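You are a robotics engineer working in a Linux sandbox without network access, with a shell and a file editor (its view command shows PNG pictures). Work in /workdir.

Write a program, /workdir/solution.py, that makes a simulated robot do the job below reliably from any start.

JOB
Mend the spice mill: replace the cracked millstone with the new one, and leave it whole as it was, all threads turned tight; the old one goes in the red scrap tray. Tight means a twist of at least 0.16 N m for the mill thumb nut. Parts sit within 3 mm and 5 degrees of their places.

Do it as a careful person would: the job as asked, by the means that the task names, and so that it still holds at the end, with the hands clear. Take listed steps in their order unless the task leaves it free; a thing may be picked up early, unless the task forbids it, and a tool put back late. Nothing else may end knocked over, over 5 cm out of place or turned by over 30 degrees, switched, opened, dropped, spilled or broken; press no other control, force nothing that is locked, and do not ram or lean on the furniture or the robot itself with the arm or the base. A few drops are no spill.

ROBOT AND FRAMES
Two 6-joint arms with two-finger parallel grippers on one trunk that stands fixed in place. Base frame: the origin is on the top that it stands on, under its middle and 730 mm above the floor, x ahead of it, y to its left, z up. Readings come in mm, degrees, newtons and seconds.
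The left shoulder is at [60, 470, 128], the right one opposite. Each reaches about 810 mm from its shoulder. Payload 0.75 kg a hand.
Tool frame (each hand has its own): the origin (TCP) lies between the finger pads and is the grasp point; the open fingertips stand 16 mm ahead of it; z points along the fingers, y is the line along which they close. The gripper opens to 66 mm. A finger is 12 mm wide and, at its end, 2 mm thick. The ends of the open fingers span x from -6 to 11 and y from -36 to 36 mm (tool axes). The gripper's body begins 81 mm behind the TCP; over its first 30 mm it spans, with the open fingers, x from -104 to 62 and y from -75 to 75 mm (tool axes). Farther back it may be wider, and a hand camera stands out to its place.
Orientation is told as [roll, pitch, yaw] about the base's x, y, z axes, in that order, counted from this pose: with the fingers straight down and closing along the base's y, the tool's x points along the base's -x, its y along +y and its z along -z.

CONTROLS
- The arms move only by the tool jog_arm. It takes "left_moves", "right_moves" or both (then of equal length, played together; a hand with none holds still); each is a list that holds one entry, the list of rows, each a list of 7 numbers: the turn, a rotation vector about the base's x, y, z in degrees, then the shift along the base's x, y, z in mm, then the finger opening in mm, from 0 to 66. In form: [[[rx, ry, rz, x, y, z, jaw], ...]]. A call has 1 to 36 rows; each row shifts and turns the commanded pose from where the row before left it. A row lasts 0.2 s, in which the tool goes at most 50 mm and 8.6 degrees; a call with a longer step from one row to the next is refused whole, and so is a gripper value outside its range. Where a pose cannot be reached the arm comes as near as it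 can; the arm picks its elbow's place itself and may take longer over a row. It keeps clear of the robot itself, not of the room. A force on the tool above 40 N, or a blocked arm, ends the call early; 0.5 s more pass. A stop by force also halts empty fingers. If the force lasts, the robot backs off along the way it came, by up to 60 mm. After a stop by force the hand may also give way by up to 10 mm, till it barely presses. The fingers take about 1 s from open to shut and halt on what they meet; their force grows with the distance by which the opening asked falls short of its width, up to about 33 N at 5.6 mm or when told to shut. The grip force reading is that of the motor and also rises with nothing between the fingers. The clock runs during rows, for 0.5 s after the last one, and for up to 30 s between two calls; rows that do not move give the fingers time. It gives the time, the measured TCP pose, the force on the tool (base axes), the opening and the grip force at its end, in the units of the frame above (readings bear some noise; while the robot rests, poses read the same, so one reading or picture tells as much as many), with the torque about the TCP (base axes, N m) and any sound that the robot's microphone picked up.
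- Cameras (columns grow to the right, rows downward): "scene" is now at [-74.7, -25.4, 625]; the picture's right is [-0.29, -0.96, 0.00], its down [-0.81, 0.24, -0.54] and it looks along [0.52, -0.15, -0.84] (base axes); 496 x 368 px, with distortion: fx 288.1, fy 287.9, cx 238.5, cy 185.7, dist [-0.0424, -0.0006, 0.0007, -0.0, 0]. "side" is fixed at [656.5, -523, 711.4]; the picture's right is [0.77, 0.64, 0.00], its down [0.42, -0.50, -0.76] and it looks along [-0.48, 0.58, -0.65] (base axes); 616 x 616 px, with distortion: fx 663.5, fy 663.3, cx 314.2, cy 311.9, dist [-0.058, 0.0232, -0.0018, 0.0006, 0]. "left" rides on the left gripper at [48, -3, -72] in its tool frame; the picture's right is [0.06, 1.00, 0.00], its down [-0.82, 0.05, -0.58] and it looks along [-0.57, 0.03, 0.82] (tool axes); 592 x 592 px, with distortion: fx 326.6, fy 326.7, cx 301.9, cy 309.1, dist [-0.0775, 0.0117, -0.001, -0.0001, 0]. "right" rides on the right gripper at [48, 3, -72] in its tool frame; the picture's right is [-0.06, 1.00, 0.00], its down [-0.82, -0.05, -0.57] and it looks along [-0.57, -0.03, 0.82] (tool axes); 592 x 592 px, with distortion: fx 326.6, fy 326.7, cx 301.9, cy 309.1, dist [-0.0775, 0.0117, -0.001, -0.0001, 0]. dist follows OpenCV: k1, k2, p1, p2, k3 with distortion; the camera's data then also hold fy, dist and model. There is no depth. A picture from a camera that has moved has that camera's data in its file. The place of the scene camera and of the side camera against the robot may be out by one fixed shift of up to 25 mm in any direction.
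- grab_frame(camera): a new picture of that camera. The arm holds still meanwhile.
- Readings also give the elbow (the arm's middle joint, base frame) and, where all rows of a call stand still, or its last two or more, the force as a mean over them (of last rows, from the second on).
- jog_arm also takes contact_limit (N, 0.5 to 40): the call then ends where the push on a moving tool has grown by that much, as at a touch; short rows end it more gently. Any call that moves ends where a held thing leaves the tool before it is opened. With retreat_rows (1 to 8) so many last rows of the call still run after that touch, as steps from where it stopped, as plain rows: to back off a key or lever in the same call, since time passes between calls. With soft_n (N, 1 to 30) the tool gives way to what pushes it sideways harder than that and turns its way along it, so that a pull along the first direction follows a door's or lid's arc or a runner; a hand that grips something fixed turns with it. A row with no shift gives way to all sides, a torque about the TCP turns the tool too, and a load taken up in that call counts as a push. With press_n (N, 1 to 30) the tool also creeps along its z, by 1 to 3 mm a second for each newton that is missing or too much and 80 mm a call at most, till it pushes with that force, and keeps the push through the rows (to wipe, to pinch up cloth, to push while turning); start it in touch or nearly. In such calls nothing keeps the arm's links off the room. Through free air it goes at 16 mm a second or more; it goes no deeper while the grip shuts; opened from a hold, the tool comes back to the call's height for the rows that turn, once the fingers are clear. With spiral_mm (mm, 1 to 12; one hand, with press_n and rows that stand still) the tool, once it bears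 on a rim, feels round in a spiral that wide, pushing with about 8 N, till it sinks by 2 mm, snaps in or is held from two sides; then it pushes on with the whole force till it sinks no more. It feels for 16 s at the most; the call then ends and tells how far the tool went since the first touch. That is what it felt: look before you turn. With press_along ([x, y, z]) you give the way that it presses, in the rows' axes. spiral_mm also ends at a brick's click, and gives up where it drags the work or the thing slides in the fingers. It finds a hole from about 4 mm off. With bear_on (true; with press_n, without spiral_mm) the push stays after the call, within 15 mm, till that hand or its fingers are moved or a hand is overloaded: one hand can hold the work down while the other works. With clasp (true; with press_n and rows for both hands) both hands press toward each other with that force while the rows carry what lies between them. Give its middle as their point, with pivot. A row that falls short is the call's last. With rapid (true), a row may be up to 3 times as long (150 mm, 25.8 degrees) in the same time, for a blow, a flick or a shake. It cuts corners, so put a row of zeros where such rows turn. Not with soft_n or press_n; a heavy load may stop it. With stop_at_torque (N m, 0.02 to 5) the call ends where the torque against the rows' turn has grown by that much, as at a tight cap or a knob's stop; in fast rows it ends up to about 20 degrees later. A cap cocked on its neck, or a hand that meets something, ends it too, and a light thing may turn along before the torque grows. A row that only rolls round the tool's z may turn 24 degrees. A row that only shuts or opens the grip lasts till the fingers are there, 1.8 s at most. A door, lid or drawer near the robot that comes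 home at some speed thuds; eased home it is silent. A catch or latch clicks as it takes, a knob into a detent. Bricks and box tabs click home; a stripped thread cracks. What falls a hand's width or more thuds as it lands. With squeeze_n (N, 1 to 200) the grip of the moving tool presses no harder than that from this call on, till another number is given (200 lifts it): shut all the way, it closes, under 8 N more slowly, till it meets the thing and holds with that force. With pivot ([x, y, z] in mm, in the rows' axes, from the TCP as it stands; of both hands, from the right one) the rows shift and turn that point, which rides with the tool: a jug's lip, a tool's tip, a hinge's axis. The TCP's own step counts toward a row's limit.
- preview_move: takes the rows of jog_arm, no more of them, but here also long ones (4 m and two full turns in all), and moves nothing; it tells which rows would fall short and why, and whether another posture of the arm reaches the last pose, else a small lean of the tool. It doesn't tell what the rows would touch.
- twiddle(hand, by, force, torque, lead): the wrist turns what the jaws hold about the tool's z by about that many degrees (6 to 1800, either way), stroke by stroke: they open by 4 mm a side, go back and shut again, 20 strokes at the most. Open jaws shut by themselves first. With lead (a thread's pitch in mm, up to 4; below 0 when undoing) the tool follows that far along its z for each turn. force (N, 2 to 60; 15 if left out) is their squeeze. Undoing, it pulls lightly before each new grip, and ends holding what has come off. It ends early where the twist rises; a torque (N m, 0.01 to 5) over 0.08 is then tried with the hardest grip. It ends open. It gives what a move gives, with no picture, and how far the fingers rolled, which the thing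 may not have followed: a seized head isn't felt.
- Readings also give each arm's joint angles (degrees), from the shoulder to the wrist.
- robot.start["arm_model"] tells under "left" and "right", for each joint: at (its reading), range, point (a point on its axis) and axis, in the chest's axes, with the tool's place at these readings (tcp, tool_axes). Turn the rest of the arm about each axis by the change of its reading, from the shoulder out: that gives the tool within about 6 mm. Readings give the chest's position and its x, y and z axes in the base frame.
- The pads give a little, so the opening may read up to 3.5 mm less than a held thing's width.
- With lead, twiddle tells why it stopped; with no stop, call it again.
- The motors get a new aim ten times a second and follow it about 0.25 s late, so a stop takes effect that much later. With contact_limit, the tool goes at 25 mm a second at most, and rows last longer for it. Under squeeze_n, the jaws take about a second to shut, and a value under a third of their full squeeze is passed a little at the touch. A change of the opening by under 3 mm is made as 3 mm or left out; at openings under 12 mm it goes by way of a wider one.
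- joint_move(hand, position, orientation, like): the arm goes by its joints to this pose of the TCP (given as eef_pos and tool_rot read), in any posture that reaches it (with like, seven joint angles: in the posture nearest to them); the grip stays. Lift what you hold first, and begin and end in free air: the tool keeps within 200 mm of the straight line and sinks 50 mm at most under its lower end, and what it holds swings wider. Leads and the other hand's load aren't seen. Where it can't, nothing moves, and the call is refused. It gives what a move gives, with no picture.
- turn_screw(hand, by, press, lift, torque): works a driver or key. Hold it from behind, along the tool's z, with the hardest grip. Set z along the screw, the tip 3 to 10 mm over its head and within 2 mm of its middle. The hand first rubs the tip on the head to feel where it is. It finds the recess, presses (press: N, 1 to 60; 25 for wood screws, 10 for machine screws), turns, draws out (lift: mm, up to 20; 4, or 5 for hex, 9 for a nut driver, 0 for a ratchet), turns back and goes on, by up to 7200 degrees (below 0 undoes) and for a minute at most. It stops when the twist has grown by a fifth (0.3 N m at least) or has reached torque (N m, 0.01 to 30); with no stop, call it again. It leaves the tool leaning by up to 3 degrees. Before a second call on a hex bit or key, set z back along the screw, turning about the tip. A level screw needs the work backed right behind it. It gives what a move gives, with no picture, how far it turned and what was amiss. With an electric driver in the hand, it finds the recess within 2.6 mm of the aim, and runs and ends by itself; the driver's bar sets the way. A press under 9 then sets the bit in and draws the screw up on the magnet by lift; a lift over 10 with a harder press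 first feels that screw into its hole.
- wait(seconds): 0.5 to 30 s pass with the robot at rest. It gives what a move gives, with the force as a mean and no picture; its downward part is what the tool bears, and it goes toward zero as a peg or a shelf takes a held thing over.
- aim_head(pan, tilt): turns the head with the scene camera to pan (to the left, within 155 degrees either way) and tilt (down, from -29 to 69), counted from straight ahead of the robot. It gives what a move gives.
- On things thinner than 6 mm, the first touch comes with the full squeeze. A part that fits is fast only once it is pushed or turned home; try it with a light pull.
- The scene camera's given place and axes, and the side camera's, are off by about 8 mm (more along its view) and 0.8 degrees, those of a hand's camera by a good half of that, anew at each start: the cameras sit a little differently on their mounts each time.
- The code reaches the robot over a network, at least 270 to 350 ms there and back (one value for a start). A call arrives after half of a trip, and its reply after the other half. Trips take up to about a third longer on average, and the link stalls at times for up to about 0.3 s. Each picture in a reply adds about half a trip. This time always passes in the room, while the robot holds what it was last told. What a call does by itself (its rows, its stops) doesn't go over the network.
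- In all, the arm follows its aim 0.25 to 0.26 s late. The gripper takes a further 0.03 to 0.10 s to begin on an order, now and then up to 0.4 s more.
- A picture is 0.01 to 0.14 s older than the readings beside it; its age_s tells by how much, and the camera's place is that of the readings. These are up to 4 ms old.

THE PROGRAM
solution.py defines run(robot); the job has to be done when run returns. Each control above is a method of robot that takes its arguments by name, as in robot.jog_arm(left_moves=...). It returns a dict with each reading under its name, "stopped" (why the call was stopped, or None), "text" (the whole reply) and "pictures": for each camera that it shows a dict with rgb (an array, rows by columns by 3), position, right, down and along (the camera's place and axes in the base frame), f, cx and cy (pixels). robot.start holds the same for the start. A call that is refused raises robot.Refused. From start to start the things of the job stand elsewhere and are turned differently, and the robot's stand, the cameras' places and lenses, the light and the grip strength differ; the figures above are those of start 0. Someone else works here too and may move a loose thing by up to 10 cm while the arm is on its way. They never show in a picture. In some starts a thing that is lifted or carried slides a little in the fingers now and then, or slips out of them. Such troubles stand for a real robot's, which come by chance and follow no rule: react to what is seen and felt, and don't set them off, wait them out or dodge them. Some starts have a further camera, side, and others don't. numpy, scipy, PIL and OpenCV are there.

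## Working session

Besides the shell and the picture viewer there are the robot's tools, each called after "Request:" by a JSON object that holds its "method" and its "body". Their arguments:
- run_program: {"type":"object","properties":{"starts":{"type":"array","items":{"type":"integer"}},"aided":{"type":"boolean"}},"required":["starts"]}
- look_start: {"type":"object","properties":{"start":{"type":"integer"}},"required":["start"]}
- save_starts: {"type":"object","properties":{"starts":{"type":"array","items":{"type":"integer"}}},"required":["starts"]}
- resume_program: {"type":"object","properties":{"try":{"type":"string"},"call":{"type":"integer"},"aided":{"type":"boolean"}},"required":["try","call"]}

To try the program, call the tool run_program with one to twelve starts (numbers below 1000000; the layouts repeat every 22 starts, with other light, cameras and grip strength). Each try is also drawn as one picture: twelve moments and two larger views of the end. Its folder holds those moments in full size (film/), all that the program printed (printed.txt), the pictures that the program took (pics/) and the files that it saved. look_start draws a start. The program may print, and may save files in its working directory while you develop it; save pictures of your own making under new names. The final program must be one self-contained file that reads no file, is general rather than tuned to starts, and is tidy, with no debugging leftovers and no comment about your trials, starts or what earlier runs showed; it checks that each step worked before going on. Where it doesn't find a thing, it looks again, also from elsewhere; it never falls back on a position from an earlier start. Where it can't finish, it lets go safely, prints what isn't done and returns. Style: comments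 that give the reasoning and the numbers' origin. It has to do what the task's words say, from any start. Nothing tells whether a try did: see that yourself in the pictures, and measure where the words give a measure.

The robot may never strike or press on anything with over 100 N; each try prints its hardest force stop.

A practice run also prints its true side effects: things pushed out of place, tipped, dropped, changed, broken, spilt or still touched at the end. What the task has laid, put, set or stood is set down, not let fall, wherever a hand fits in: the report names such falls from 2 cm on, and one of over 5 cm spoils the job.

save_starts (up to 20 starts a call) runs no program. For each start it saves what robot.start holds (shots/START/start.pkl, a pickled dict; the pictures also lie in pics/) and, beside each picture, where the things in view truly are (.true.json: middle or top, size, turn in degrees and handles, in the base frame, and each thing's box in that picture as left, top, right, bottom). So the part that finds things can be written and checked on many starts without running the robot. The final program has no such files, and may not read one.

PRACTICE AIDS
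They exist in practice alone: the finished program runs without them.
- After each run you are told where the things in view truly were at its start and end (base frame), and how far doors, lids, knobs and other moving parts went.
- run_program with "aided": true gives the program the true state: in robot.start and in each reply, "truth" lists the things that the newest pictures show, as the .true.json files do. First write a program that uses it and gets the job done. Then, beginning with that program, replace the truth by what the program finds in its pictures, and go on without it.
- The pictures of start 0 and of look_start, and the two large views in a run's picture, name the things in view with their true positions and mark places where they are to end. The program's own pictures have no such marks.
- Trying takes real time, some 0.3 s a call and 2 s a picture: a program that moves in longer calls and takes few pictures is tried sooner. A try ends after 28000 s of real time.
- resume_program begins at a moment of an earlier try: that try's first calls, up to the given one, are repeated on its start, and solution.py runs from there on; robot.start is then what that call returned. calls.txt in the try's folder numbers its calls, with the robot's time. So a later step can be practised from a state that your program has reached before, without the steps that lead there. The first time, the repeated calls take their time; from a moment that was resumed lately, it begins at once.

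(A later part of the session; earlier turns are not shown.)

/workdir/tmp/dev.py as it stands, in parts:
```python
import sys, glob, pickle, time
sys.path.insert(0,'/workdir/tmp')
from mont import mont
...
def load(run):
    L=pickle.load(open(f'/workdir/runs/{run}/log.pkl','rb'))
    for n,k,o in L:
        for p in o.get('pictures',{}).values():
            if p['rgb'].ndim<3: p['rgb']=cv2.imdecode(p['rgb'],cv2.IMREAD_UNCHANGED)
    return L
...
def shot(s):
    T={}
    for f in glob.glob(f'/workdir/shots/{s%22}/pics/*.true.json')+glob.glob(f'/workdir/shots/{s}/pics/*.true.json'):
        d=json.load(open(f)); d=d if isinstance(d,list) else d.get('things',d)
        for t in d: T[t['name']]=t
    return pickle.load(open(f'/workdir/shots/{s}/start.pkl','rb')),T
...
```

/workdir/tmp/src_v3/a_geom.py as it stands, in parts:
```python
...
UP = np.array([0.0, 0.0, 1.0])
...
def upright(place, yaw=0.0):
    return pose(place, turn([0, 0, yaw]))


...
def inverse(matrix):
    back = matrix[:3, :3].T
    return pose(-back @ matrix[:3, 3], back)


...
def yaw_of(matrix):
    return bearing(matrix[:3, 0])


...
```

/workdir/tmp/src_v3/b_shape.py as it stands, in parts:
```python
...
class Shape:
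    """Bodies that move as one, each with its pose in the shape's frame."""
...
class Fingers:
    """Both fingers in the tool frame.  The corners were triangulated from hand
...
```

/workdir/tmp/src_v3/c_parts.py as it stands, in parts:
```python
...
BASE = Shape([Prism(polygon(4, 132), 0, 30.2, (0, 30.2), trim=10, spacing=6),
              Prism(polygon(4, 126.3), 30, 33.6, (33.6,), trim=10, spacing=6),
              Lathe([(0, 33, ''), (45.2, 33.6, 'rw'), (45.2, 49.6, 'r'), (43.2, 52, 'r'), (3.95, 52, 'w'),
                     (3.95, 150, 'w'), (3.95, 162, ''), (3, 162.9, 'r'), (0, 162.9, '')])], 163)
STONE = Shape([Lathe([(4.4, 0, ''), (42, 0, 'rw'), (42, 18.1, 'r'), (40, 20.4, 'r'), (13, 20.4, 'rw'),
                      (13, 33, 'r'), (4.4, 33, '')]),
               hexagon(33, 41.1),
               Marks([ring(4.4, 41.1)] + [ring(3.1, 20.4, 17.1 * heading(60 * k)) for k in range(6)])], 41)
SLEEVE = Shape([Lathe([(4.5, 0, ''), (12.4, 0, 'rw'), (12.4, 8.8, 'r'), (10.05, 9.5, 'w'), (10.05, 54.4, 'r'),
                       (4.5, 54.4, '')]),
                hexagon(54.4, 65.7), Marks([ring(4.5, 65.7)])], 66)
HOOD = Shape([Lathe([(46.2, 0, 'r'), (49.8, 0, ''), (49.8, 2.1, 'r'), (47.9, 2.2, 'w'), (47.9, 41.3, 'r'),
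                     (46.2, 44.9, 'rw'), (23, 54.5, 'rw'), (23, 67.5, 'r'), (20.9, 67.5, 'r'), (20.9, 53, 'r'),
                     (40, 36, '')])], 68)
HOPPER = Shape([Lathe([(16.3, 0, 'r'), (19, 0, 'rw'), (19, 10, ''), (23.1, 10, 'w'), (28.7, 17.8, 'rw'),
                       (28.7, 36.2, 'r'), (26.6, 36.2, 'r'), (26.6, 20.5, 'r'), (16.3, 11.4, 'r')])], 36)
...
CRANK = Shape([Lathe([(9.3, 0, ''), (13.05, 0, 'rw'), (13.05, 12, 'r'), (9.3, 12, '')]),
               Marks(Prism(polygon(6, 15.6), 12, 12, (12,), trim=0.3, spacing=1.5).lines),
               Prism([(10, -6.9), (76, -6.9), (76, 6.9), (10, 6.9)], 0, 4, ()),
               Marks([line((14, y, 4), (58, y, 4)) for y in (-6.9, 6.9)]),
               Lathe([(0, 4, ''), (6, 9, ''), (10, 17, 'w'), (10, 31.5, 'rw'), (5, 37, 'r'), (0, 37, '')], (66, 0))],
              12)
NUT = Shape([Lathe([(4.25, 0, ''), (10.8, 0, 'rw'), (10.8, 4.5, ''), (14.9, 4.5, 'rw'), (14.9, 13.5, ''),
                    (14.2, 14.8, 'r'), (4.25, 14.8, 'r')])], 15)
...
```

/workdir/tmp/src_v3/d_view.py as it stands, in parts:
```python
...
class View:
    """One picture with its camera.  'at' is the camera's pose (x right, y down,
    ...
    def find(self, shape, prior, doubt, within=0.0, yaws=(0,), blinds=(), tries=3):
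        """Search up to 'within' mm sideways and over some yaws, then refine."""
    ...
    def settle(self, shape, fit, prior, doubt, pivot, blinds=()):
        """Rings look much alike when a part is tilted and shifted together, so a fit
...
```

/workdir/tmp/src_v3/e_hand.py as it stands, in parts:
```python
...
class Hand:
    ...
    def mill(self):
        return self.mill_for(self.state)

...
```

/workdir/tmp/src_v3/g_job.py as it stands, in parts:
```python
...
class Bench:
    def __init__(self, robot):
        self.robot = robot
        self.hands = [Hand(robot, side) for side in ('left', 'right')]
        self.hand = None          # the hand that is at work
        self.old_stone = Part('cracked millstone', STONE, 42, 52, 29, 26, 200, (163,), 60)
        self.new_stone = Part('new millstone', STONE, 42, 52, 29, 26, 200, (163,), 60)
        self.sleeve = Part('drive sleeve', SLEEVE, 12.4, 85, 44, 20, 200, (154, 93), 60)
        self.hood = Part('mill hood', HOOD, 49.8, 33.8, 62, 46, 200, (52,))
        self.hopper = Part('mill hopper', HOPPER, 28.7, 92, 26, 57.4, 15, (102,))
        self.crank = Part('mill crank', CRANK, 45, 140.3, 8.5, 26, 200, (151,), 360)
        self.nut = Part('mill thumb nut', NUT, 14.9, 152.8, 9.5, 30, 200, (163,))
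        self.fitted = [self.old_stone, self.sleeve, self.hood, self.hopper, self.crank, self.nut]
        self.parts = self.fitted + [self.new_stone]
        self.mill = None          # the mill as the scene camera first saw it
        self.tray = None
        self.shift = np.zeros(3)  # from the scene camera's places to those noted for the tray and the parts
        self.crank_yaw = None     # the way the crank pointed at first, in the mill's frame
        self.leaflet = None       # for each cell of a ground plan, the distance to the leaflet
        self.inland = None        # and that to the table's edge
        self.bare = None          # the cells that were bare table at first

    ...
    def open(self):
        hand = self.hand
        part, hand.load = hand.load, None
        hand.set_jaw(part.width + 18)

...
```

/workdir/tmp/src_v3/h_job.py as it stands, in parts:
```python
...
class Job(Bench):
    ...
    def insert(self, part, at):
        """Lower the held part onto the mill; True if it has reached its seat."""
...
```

```bash
cd /workdir && cat > tmp/som.py <<'EOF'
import sys; sys.path.insert(0,'/workdir/tmp')
from dev import *
SH={'cracked millstone':(STONE,52,29),'new millstone':(STONE,52,29),'drive sleeve':(SLEEVE,85,44),'mill hood':(HOOD,33.8,62),'mill hopper':(HOPPER,92,26),'mill crank':(CRANK,140.3,8.5),'mill thumb nut':(NUT,152.8,9.5)}
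for f in sorted(glob.glob('tmp/som_*.pkl')):
    for r in pickle.load(open(f,'rb')):
        if r['name'] in('mill thumb nut',) or len(r['yaws'])>1: continue
        pic={**r['pic'],'rgb':cv2.imdecode(r['pic']['rgb'],cv2.IMREAD_UNCHANGED)}
        v=View(pic); v.at=r['cam']; v.blinds=[(Fingers(r['width']+(2 if r['load'] else 0)),r['tool'])]
        if r['load']: v.blinds.append((SH[r['load']][0],r['tool']@r['grip']))
        shape,seat,hold=SH[r['name']]; mill=r['mill']
        blinds=[(Shape([BASE]+[(SH[n][0],a) for n,a in r['fitted'].items() if n!=r['name']],163),mill)]
        own=r['fitted'][r['name']]; droop=4 if 'crank' in r['name'] else 0.5
        level=mill@upright(seat*UP,yaw_of(own))
        pin=v.find(shape,level,(1.5,1.5,0.2,droop,droop,8),3,blinds=blinds)
        doubt=(1.5,1.5,6,3,3,8)
        free=v.settle(shape,v.find(shape,level,doubt,3,blinds=blinds),level,doubt,hold*UP,blinds)
        t=r['truth'].get(r['name']); o=r['fit']
        print(r['run'][4:],r['n'],r['name'][-7:],'old',o and ((inverse(mill)@o[0])[:3,3]-seat*UP).round(1),o and round(o[1],2),'pin',((inverse(mill)@pin.at)[:2,3]).round(1),round(pin.support,2),round(pin.score,2),'free',((inverse(mill)@free.at)[:3,3]-seat*UP).round(1),round(free.support,2),round(free.score,2),t and t['centre'][2])
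EOF
OMP_NUM_THREADS=1 python3 tmp/som.py | sed -E 's/ +/ /g'
```

```text
start0 120 l crank old [0.3 0.3 0. ] 0.91 pin [0.3 0.3] 0.91 0.75 free [0.3 0.2 0.2] 0.91 0.75 156.0
start0 163 hopper old [-0.1 0. 0. ] 0.95 pin [-0. 0.1] 0.95 0.77 free [-0. 0.1 0.2] 0.95 0.78 110.0
start0 214 ll hood old [ 0. -0. 0.] 0.91 pin [ 0. -0.1] 0.91 0.75 free [ 0. -0.2 0.2] 0.96 0.76 68.0
start0 269 sleeve old [ 0.2 -0.1 -0. ] 0.89 pin [ 0.3 -0.1] 0.88 0.69 free [ 0.3 -0.1 0.2] 0.89 0.69 118.0
start0 333 llstone old [-0. -0.1 -0.1] 0.75 pin [-0. -0.1] 0.75 0.59 free [-0. -0.1 -0.2] 0.76 0.59 73.0
start0 455 llstone old [ 0.2 -0.2 -0.1] 0.75 pin [ 0.2 -0.1] 0.75 0.61 free [ 0.3 0.1 -0.5] 0.75 0.61 73.0
start0 521 sleeve old [ 0.4 0.4 -0. ] 0.82 pin [0.5 0.5] 0.83 0.58 free [ 0.7 0.8 -1.6] 0.83 0.6 118.0
start0 589 ll hood old [-0.2 0.1 -0. ] 0.9 pin [-0.2 0. ] 0.9 0.81 free [-0.2 -0. -0. ] 0.92 0.82 68.0
start0 617 ll hood old [-0.5 0.1 0. ] 0.87 pin [-0.5 0.1] 0.87 0.77 free [-0.5 -0. 0.3] 0.88 0.77 68.0
start0 647 hopper old [-0. 0.2 0. ] 0.94 pin [0. 0.2] 0.95 0.79 free [0. 0.2 1. ] 0.95 0.81 110.0
start0 673 sleeve old [0.3 0.3 0. ] 0.84 pin [ 0.4 -0.7] 0.77 0.63 free [ 0.4 -1.3 -0.2] 0.83 0.68 118.0
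start0 700 l crank old [0.2 0.3 0. ] 0.89 pin [0.2 0.3] 0.89 0.72 free [0.2 0.3 0. ] 0.9 0.72 156.0
start0 830 l crank old [-0.3 -1.1 -0. ] 0.88 pin [-0.2 -1.2] 0.88 0.66 free [-0.1 -0.7 -1.3] 0.88 0.68 157.0
start1 121 l crank old [-0.6 0.4 0.1] 0.86 pin [-1.5 0.5] 0.65 0.49 free [-0.1 0.4 1. ] 0.87 0.69 156.0
start1 166 hopper old [-0.1 0.2 0. ] 0.9 pin [-0.1 0.1] 0.93 0.72 free [-0.2 0.1 -0.1] 0.94 0.72 110.0
start1 219 ll hood old [-0.1 0. 0. ] 0.83 pin [-0.1 -0. ] 0.9 0.74 free [-0. 0.1 0.3] 0.91 0.76 68.0
start1 276 sleeve old [ 0.4 -0. 0. ] 0.77 pin [0.1 0. ] 0.78 0.54 free [1.3 0.8 0.5] 0.8 0.56 118.0
start1 342 llstone old [ 0.2 0. -0.1] 0.84 pin [0.2 0. ] 0.84 0.65 free [ 0.3 0. -0.3] 0.85 0.65 73.0
start1 469 llstone old [ 0.1 -0. -0. ] 0.73 pin [ 0.1 -0.1] 0.74 0.58 free [ 0. -0.2 0.3] 0.78 0.58 73.0
start1 534 sleeve old [0.1 0.1 0. ] 0.75 pin [0.2 0.2] 0.74 0.5 free [1.5 0.9 1. ] 0.71 0.51 118.0
start1 601 ll hood old [0.1 0.1 0. ] 0.86 pin [0.1 0.1] 0.86 0.77 free [0.1 0.1 0.2] 0.86 0.77 68.0
start1 629 ll hood old [0.1 0.2 0. ] 0.86 pin [0.1 0.2] 0.85 0.74 free [0.1 0.1 0.1] 0.87 0.76 68.0
start1 660 hopper old [ 0.1 -0.3 -0. ] 0.96 pin [ 0. -0.3] 0.93 0.75 free [-0.1 -0.2 1. ] 0.94 0.78 110.0
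start1 686 sleeve old [ 0.1 -0.1 0. ] 0.78 pin [ 0.2 -0. ] 0.79 0.61 free [ 0.5 -0. 0.8] 0.82 0.63 118.0
start1 711 l crank old [-0.9 -0.3 0. ] 0.87 pin [-0.8 -0.3] 0.87 0.68 free [-0.8 -0.2 0.2] 0.87 0.68 156.0
start1 839 l crank old [ 0.3 -0.4 -0. ] 0.85 pin [ 0.1 -0.1] 0.79 0.57 free [-0.8 -0.6 -2.2] 0.85 0.61 157.0
start12 123 l crank old [0.2 0.3 0. ] 0.92 pin [-0.1 1.1] 0.57 0.42 free [ 0.2 -0.8 -4.9] 0.64 0.47 156.0
start12 168 hopper old [-0.2 0. 0. ] 0.89 pin [-0.1 0. ] 0.93 0.72 free [ 0. 0.2 -0.2] 0.92 0.72 110.0
start12 221 ll hood old [-0.1 -0. 0. ] 0.93 pin [-0.1 -0. ] 0.95 0.75 free [-0.1 -0. 0.1] 0.94 0.75 68.0
start12 287 sleeve old [ 0.2 -0.7 -0.1] 0.91 pin [ 0.2 -0.8] 0.91 0.69 free [ 0.2 -1. -0.1] 0.91 0.69 118.0
start12 344 llstone old [-0.1 -0. -0.3] 0.89 pin [-0.1 -0. ] 0.89 0.67 free [-0.1 -0.1 -0.5] 0.89 0.68 73.0
start12 469 llstone old [ 0. -0.2 0. ] 0.75 pin [ 0. -0.1] 0.76 0.58 free [0.1 0. 0.3] 0.78 0.58 73.0
start12 542 sleeve old [-0.1 -0.2 -0. ] 0.89 pin [-0.1 -0.2] 0.9 0.73 free [-0. -0.4 -0.3] 0.9 0.74 118.0
start12 612 ll hood old [ 0. -0.2 0. ] 0.85 pin [ 0. -0.1] 0.84 0.75 free [-0.1 -0.1 0.3] 0.86 0.76 68.0
start12 640 ll hood old [ 0.2 -0.3 -0. ] 0.85 pin [ 0.4 -0. ] 0.86 0.69 free [ 0.2 -0.2 0. ] 0.84 0.71 68.0
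start12 671 hopper old [-0.1 -0.4 0. ] 0.92 pin [-0. -0.4] 0.91 0.73 free [ 0.1 -0.3 -0. ] 0.93 0.74 110.0
start12 712 sleeve old [-0.7 1. 0. ] 0.8 pin [-0.7 0.9] 0.79 0.62 free [-0.5 -0.6 0.6] 0.79 0.63 118.0
start12 738 l crank old [-0.7 0.1 0. ] 0.93 pin [-0.7 0.1] 0.92 0.73 free [-0.7 0.2 -0. ] 0.95 0.73 157.0
start12 864 l crank old [-1.7 -0.9 -0. ] 0.89 pin [-1.6 -0.9] 0.92 0.69 free [-1.1 -0.2 -1.7] 0.93 0.73 157.0
start13 124 l crank old [ 0.4 -0.3 0.1] 0.91 pin [ 0.9 -0.2] 0.65 0.49 free [ 0.2 -0.3 0.5] 0.92 0.72 156.0
start13 170 hopper old [-0.3 -0.1 -0. ] 0.89 pin [-0.2 -0.1] 0.9 0.72 free [-0.1 -0.1 0. ] 0.91 0.72 110.0
start13 223 ll hood old [ 0. -0. 0.] 0.91 pin [-0. 0.] 0.95 0.76 free [-0.1 0. 0.2] 0.94 0.77 68.0
start13 280 sleeve old [ 0.2 0.2 -0. ] 0.8 pin [0.3 0.3] 0.83 0.6 free [0.5 0.2 0.2] 0.83 0.61 118.0
start13 336 llstone old [-0.2 0.1 -0.2] 0.82 pin [-0.2 0.1] 0.84 0.63 free [-0.2 0.1 -0.2] 0.83 0.63 73.0
start13 463 llstone old [-0.2 -0. 0. ] 0.76 pin [-0.1 -0. ] 0.76 0.59 free [ 0.1 -0. 0.3] 0.78 0.59 73.0
start14 120 l crank old [-0.5 -0.4 0. ] 0.92 pin [-0.5 -0.8] 0.6 0.45 free [-0.5 -0.4 -0.1] 0.91 0.71 156.0
start14 172 hopper old [-0.2 -0.5 0.1] 0.86 pin [-0.2 -0.4] 0.88 0.67 free [-0.2 -0.3 0.1] 0.88 0.67 110.0
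start14 223 ll hood old [ 0.2 -0. 0. ] 0.87 pin [0.2 0. ] 0.84 0.69 free [ 0.2 -0.1 0.3] 0.9 0.72 68.0
start14 278 sleeve old [ 0.3 0.6 -0.1] 0.89 pin [0.3 0.8] 0.89 0.68 free [ 0.3 1. -0.4] 0.9 0.69 118.0
start14 334 llstone old [ 0. -0. -0.2] 0.86 pin [ 0. -0.] 0.87 0.69 free [ 0.1 0.1 -0.4] 0.88 0.7 73.0
start14 481 llstone old [-0.2 0.1 -0. ] 0.78 pin [-0.2 0. ] 0.79 0.62 free [-0.2 -0.1 0.1] 0.82 0.62 73.0
start14 551 sleeve old [-0. 0.2 -0. ] 0.92 pin [-0. 0.3] 0.9 0.71 free [ 0.1 0.6 -0.7] 0.89 0.71 118.0
start14 621 ll hood old [-0.3 -0.2 -0. ] 0.88 pin [-0.2 -0.2] 0.88 0.79 free [-0.3 -0.5 0.8] 0.88 0.79 68.0
start14 664 ll hood old [-0.3 -0.4 -0. ] 0.88 pin [-0.3 -0.4] 0.88 0.76 free [-0.3 -0.6 0.6] 0.89 0.76 68.0
start14 700 hopper old [-0.1 -0.7 0. ] 0.91 pin [-0.2 -0.7] 0.91 0.74 free [-0.3 -0.8 0.3] 0.93 0.76 110.0
start14 729 sleeve old [ 0.1 -0. -0. ] 0.87 pin [ 0.1 -0.1] 0.87 0.68 free [ 0. -0.1 0.2] 0.87 0.68 118.0
start14 753 l crank old [-0. 0.4 0. ] 0.93 pin [-0. 0.4] 0.93 0.73 free [-0. 0.4 0.2] 0.93 0.73 156.0
start14 893 l crank old [ 0.5 0.9 -0. ] 0.91 pin [0.2 3.8] 0.76 0.5 free [ 0.6 -0.2 -3.3] 0.91 0.7 157.0
start2 120 l crank old [0.2 0.3 0. ] 0.93 pin [0.2 0.3] 0.93 0.74 free [ 0.3 0.3 -0. ] 0.94 0.74 156.0
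start2 176 hopper old [-0. -0.3 -0. ] 0.89 pin [ 0. -0.3] 0.91 0.67 free [ 0.1 -0.1 -0.2] 0.9 0.68 110.0
start2 232 ll hood old [0.1 0. 0. ] 0.84 pin [ 0.1 -0. ] 0.85 0.7 free [ 0.1 -0.1 0.1] 0.9 0.71 68.0
start2 293 sleeve old [-0.1 0.1 0. ] 0.9 pin [-0.1 0.1] 0.87 0.66 free [-0.1 0.1 -0.2] 0.87 0.66 118.0
start2 351 llstone old [ 0. 0.2 -0.2] 0.88 pin [0. 0.1] 0.88 0.72 free [ 0. 0.1 -0.5] 0.88 0.74 73.0
start2 474 llstone old [-0.1 -0.2 -0. ] 0.77 pin [-0. -0.1] 0.78 0.59 free [-0.1 -0.4 0.3] 0.77 0.59 73.0
start2 542 sleeve old [ 0.1 -0.6 -0. ] 0.88 pin [ 0.1 -0.7] 0.88 0.66 free [ 0.1 -1. -1.2] 0.86 0.67 118.0
start2 614 ll hood old [-0.4 -0.3 0. ] 0.84 pin [-0.5 -0.3] 0.84 0.74 free [-0.5 -0.3 0.1] 0.84 0.74 68.0
start2 642 ll hood old [-0.9 -1.4 -0. ] 0.34 pin [-0.4 -0.3] 0.64 0.51 free [-1.1 -1.8 1.3] 0.88 0.75 68.0
start2 672 hopper old [-0.4 -0.1 -0. ] 0.95 pin [-0.4 -0.1] 0.96 0.77 free [-0.3 0. -0.1] 0.96 0.77 110.0
start2 703 sleeve old [0.1 0.2 0. ] 0.85 pin [0.1 0.2] 0.85 0.66 free [0.1 0.2 0.4] 0.86 0.67 118.0
start2 728 l crank old [ 0.4 -0.3 -0. ] 0.84 pin [ 0.4 -0.3] 0.83 0.7 free [ 0.4 -0.3 -0.2] 0.83 0.7 156.0
start2 851 l crank old [ 0.6 -0.6 0. ] 0.86 pin [ 0.6 -0.5] 0.87 0.68 free [ 0.6 -0.5 0.7] 0.87 0.71 157.0
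start3 143 l crank old [0.2 0.2 0. ] 0.87 pin [0.3 0.2] 0.76 0.56 free [ 0.2 0.2 -0. ] 0.88 0.63 156.0
start3 188 hopper old [-0.2 0.4 -0. ] 0.79 pin [-0.2 0.4] 0.76 0.6 free [-0.1 0.3 -0.2] 0.76 0.59 110.0
start3 247 ll hood old [-0. -0. -0.] 0.9 pin [ 0. -0.] 0.91 0.73 free [ 0. -0.1 -0. ] 0.91 0.72 68.0
start3 303 sleeve old [-0.2 0.4 0. ] 0.75 pin [-0.2 0.3] 0.77 0.56 free [-0. 0.4 -0.3] 0.76 0.55 118.0
start3 363 llstone old [-0. -0.2 -0.1] 0.86 pin [-0. -0.3] 0.86 0.67 free [ 0. -0.3 -0.1] 0.86 0.68 73.0
start3 489 llstone old [0.2 0. 0. ] 0.61 pin [0.1 0.1] 0.63 0.46 free [0. 0.3 0.5] 0.66 0.46 73.0
start3 559 sleeve old [ 0.2 0.3 -0. ] 0.63 pin [0.2 0.3] 0.63 0.44 free [ 0.3 -1.6 -1.2] 0.66 0.46 118.0
start3 629 ll hood old [0.3 0. 0. ] 0.84 pin [0.3 0. ] 0.86 0.72 free [ 0.3 -0.1 0.4] 0.86 0.73 68.0
start3 659 ll hood old [0.4 0.2 0. ] 0.81 pin [0.4 0.2] 0.81 0.63 free [0.3 0.2 0.4] 0.81 0.64 68.0
start3 691 hopper old [ 0.6 1. -0. ] 0.9 pin [0.5 1. ] 0.9 0.7 free [ 0.5 1. -0.4] 0.9 0.72 110.0
start3 718 sleeve old [ 0.1 -0. 0. ] 0.77 pin [ 0.2 -0.1] 0.76 0.56 free [ 0.3 -0.4 2.1] 0.76 0.58 118.0
start3 743 sleeve old [ 0. -0.1 0. ] 0.82 pin [ 0. -0.2] 0.82 0.62 free [ 0.1 -0.5 2. ] 0.86 0.65 118.0
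start3 782 l crank old [-0.2 0.9 0.1] 0.86 pin [-0.2 0.9] 0.83 0.62 free [-0.3 1.1 0.6] 0.84 0.64 156.0
start3 914 l crank old None None pin [0. 0.8] 0.4 0.21 free [ 1.3 -0.8 -4.6] 0.45 0.27 157.0
start5 116 l crank old [0.4 0.4 0. ] 0.85 pin [-0.2 -3.2] 0.56 0.37 free [ 0.3 -0.5 -5.5] 0.6 0.47 156.0
start5 161 hopper old [-0.2 -0. -0. ] 0.83 pin [-0.1 -0. ] 0.83 0.64 free [-0.1 0.1 -0.1] 0.88 0.67 110.0
start5 214 ll hood old [-0.1 0.1 0. ] 0.86 pin [-0.1 0.1] 0.88 0.72 free [-0.1 -0. 0.2] 0.92 0.75 68.0
start5 269 sleeve old [ 0. -0.1 0. ] 0.7 pin [-0.1 -0. ] 0.7 0.47 free [ 0. -0.1 0.7] 0.74 0.49 118.0
start5 335 llstone old [-0.1 -0.1 -0.2] 0.86 pin [-0.1 -0.1] 0.86 0.68 free [-0.1 -0.2 -0.3] 0.87 0.68 73.0
start5 460 llstone old None None pin [ 0.2 -0. ] 0.6 0.44 free [-2. -3.9 8.8] 0.59 0.45 73.0
start5 474 llstone old [ 0.1 -0.3 0.2] 0.46 pin [ 0.1 -0.3] 0.47 0.32 free [ 0.2 -0.6 2.8] 0.72 0.52 73.0
start5 542 llstone old None None pin [ 0. -0.] 0.58 0.44 free [-2. -3.8 8.8] 0.59 0.46 73.0
start5 556 llstone old [ 0. -0.3 0.2] 0.45 pin [ 0. -0.2] 0.45 0.31 free [ 0.1 -0.7 3. ] 0.76 0.53 73.0
start5 625 llstone old None None pin [-0. 0.1] 0.57 0.43 free [-1.9 -3.8 8.7] 0.59 0.46 73.0
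start5 639 llstone old [ 0.1 -0.2 0.2] 0.46 pin [ 0.1 -0.3] 0.47 0.33 free [-0. -0.4 2.9] 0.76 0.54 73.0
start5 708 llstone old None None pin [0.3 0.3] 0.6 0.43 free [-2.1 -4. 9.5] 0.57 0.44 73.0
start7 113 l crank old [0.3 0.4 0. ] 0.91 pin [-0. 1.2] 0.59 0.43 free [ 0.4 0.4 -7.1] 0.65 0.47 156.0
start7 160 hopper old [-0. -0.1 0. ] 0.95 pin [-0. -0.] 0.95 0.75 free [ 0.2 0.1 -0.3] 0.93 0.76 110.0
start7 213 ll hood old [-0.1 0.1 0. ] 0.93 pin [-0.1 0.1] 0.93 0.77 free [-0.2 0. 0.3] 0.95 0.78 68.0
start7 270 sleeve old [-0. -0. 0.] 0.78 pin [-0.1 -0.2] 0.8 0.54 free [0.1 0.1 0.5] 0.8 0.56 118.0
start7 337 llstone old [-0. -0.3 -0.1] 0.85 pin [-0. -0.3] 0.85 0.66 free [-0. -0.3 -0.2] 0.86 0.67 73.0
start7 460 llstone old [-2.3 -3.1 8.3] 0.67 pin [ 0.1 -0.2] 0.73 0.56 free [-2.3 -3.1 8.3] 0.69 0.49 73.0
start7 472 llstone old [ 0.2 -0.3 0.3] 0.58 pin [ 0.2 -0.3] 0.58 0.42 free [ 0.3 -0.5 2.5] 0.81 0.65 73.0
start7 540 llstone old [ 0.1 0.2 -0. ] 0.71 pin [0.1 0.3] 0.72 0.57 free [0.2 0.3 0.2] 0.75 0.57 73.0
start7 605 sleeve old [ 0.2 0.2 -0. ] 0.77 pin [0.3 0.3] 0.79 0.54 free [ 0.5 0.7 -1.7] 0.79 0.56 118.0
start7 672 ll hood old [-0.3 -0. 0. ] 0.87 pin [-0.3 0. ] 0.87 0.76 free [-0.3 -0. 0.1] 0.87 0.76 68.0
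start7 700 ll hood old [-0.4 -0.1 0. ] 0.84 pin [-0.3 -0.1] 0.84 0.67 free [-0.4 -0.1 0.2] 0.85 0.74 68.0
start7 730 hopper old [ 0. -0.1 0. ] 0.94 pin [ 0.1 -0.1] 0.92 0.78 free [ 0.3 0.2 -0.3] 0.93 0.8 110.0
start7 756 sleeve old [-0.1 -0.5 0. ] 0.78 pin [0.1 0.4] 0.81 0.6 free [-0.1 -0.9 1.1] 0.77 0.64 118.0
start7 782 l crank old [0.5 0.1 0. ] 0.9 pin [0.5 0.1] 0.9 0.72 free [ 0.4 -0. 0.3] 0.92 0.73 157.0
start7 894 l crank old [-0.4 -1. -0. ] 0.88 pin [-0.4 -1. ] 0.89 0.67 free [-0.1 -0.4 -1.4] 0.89 0.68 157.0
start9 123 l crank old [-0.3 -0.3 0. ] 0.9 pin [-0.3 -0.3] 0.91 0.68 free [-0.3 -0.2 0.1] 0.91 0.67 156.0
start9 176 hopper old [ 0.1 0.3 -0. ] 0.81 pin [0. 0.3] 0.81 0.63 free [ 0. 0.2 -0.1] 0.81 0.63 110.0
start9 229 ll hood old [-0.1 0.1 0.1] 0.85 pin [-0.1 0.1] 0.85 0.71 free [-0.1 0.1 0.2] 0.89 0.76 68.0
start9 286 sleeve old [-0.1 -0. 0. ] 0.86 pin [-0.1 0. ] 0.87 0.65 free [-0.1 -0. -0.1] 0.86 0.65 118.0
start9 346 llstone old [-0. 0.2 -0.1] 0.86 pin [-0. 0.2] 0.86 0.67 free [ 0. 0.3 -0.3] 0.87 0.67 73.0
start9 471 llstone old [-0.2 0.2 0. ] 0.75 pin [-0.1 0.2] 0.75 0.56 free [-0.1 1.4 1.8] 0.79 0.55 73.0
start9 541 sleeve old [-0.2 0.1 0. ] 0.89 pin [-0.2 0.1] 0.9 0.62 free [-0.3 0.2 0.4] 0.88 0.63 118.0
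start9 638 ll hood old [-0.2 0.2 -0. ] 0.9 pin [-0.2 0.3] 0.9 0.79 free [-0.1 0.3 -0.1] 0.91 0.8 68.0
start9 695 ll hood old [-0.3 0.3 -0. ] 0.92 pin [-0.3 0.3] 0.91 0.79 free [-0.3 0.3 -0.1] 0.93 0.8 68.0
start9 759 sleeve old [-0.2 1. 0. ] 0.85 pin [-0.2 1.1] 0.86 0.65 free [-0.2 1.3 0.7] 0.87 0.66 118.0
start9 784 l crank old [0. 0.3 0. ] 0.8 pin [0. 0.3] 0.78 0.64 free [0. 0.3 0.2] 0.8 0.64 156.0
start9 899 l crank old [0. 1.3 0. ] 0.78 pin [0. 1.3] 0.78 0.59 free [-0.1 1.5 0.7] 0.78 0.6 157.0
```

```bash
cd /workdir && grep -l "preview_move" runs/*/calls.txt | head; grep -h "left the tool\|has slipped\|not in the hand" runs/0{1[5-9],2*}_*/out.txt /dev/null -H | grep TROUBLE | cut -c1-140; ls runs | tr '\n' ' '; python3 - <<'EOF'
import sys; sys.path.insert(0,'tmp')
from dev import *
s,T=shot(0)
for t in T.values(): print({k:v for k,v in t.items() if k not in('box','handles')})
EOF
```

```text
runs/018_start9/out.txt:[802 1242s] TROUBLE the mill crank is not in the hand
runs/018_start9/out.txt:[814 1264s] TROUBLE the mill crank is not in the hand
runs/018_start9/out.txt:[825 1278s] TROUBLE the mill crank is not in the hand
runs/018_start9/out.txt:[836 1292s] TROUBLE the mill crank is not in the hand
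runs/018_start9/out.txt:[846 1305s] TROUBLE the mill crank is not in the hand
runs/019_start5/out.txt:[360 639s] TROUBLE stopped in row 4 (left hand): the held thing left the tool; the commanded pose is now the measure
runs/019_start9/out.txt:[405 710s] TROUBLE stopped in row 18 (right hand): the held thing left the tool; the commanded pose is now the measu
runs/021_start13/out.txt:[486 808s] TROUBLE stopped in row 6 (right hand): the held thing left the tool; the commanded pose is now the measu
runs/021_start9/out.txt:[562 946s] TROUBLE stopped in row 11 (left hand): the held thing left the tool; the commanded pose is now the measur
runs/021_start9/out.txt:[660 1079s] TROUBLE stopped in row 11 (left hand): the held thing left the tool; the commanded pose is now the measu
runs/021_start9/out.txt:[719 1172s] TROUBLE the mill hopper is not in the hand
002_start1 003_start10 004_start10 005_start1 005_start10 005_start4 005_start9 006_start1 006_start10 006_start4 007_start10 007_start4 008_start10 009_start10 010_start10 011_start10 011_start4 012_start10 013_start10 014_start10 015_start10 017_start1 017_start10 017_start4 017_start9 018_start0 018_start1 018_start10 018_start2 018_start4 018_start9 019_start0 019_start1 019_start2 019_start3 019_start5 019_start6 019_start8 019_start9 020_start10 020_start11 020_start12 020_start13 020_start14 020_start15 020_start16 020_start17 020_start18 020_start19 020_start4 020_start7 021_start0 021_start1 021_start11 021_start12 021_start13 021_start14 021_start15 021_start2 021_start3 021_start5 021_start7 021_start9 {'name': 'spice mill base', 'centre': [176.0, -84.0, 82.0], 'size': [132.0, 132.0, 163.0], 'yaw': 109.0, 'tilt': 0, 'foot_top_z': [0.0, 163.0]}
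{'name': 'new millstone', 'centre': [124.0, -318.0, 31.0], 'size': [84.0, 84.0, 41.0], 'yaw': -166.0, 'tilt': 0, 'foot_top_z': [10.0, 51.0]}
{'name': 'drive sleeve', 'centre': [176.0, -83.0, 118.0], 'size': [22.0, 25.0, 66.0], 'yaw': 109.0, 'tilt': 1, 'foot_top_z': [85.0, 151.0]}
{'name': 'mill hood', 'centre': [176.0, -84.0, 68.0], 'size': [99.0, 99.0, 68.0], 'yaw': 109.0, 'tilt': 0, 'foot_top_z': [34.0, 102.0]}
{'name': 'mill hopper', 'centre': [176.0, -84.0, 110.0], 'size': [58.0, 58.0, 36.0], 'yaw': 109.0, 'tilt': 0, 'foot_top_z': [92.0, 128.0]}
{'name': 'mill crank', 'centre': [165.0, -52.0, 157.0], 'size': [88.0, 27.0, 37.0], 'yaw': 109.0, 'tilt': 3, 'foot_top_z': [137.0, 178.0]}
{'name': 'mill thumb nut', 'centre': [176.0, -84.0, 161.0], 'size': [30.0, 30.0, 15.0], 'yaw': 109.0, 'tilt': 0, 'foot_top_z': [153.0, 168.0]}
{'name': 'cracked millstone', 'centre': [176.0, -84.0, 73.0], 'size': [84.0, 84.0, 41.0], 'yaw': 109.0, 'tilt': 0, 'foot_top_z': [52.0, 93.0]}
{'name': 'scrap', 'top': [186.0, 186.0, 4.0], 'size': [154.0, 134.0], 'yaw': 89.0}
{'name': 'millstone board', 'centre': [90.0, -279.0, 5.0], 'size': [130.0, 130.0, 10.0], 'yaw': 76.0, 'tilt': 0, 'foot_top_z': [0.0, 10.0]}
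```

```bash
cd /workdir && python3 - <<'EOF'
import pickle,re
for run,ns in (('019_start5',[360]),('019_start9',[405]),('021_start13',[486]),('021_start9',[562,660,718]),('018_start9',[801])):
    L=pickle.load(open(f'runs/{run}/log.pkl','rb'))
    for n in ns:
        print('==',run,n)
        for i in range(n-4,n+3):
            nm,k,o=L[i]
            if nm=='jog_arm':
                s=[x for x in k if x.endswith('moves')][0][:-6]
                print(i,o['clock'],len(k[s+'_moves'][0]),o[s+'_eef_pos'],o[s+'_width'],o['stopped'] and o['stopped'][:30],re.findall(r'heard.*',o['text']))
            else: print(i,nm)
EOF
for r in 019_start5 019_start9 021_start13 021_start9 018_start9; do ls runs/$r; done | sort | uniq -c
```

```text
== 019_start5 360
356 632.4 2 [168.0, -54.2, 94.7] 25.5 None []
357 633.8 3 [167.7, -54.0, 100.5] 25.5 None []
358 635.3 3 [167.8, -53.9, 111.8] 25.5 None []
359 637.0 4 [167.9, -53.8, 123.0] 25.5 None []
360 639.0 4 [167.7, -55.2, 139.6] 7.8 stopped in row 4 (left hand):  []
361 640.1 1 [167.3, -52.9, 141.0] 7.8 None []
362 642.0 1 [167.8, -54.3, 146.8] 66.0 None []
== 019_start9 405
401 702.5 1 [398.2, -478.1, 320.5] 25.0 None []
402 703.5 1 [397.9, -477.8, 324.5] 25.0 None []
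403 704.6 1 [397.5, -477.9, 327.3] 25.0 None []
404 705.9 2 [398.4, -477.8, 332.3] 25.0 None []
405 710.3 22 [71.4, -244.0, 172.6] 0.0 stopped in row 18 (right hand) ['heard: thud']
      5 calls.txt
      5 film
      5 film.png
      5 log.pkl
      5 out.txt
      5 pics
      5 printed.txt
      5 solution.pyTraceback (most recent call last):
  File "<stdin>", line 7, in <module>
IndexError: list index out of range
```

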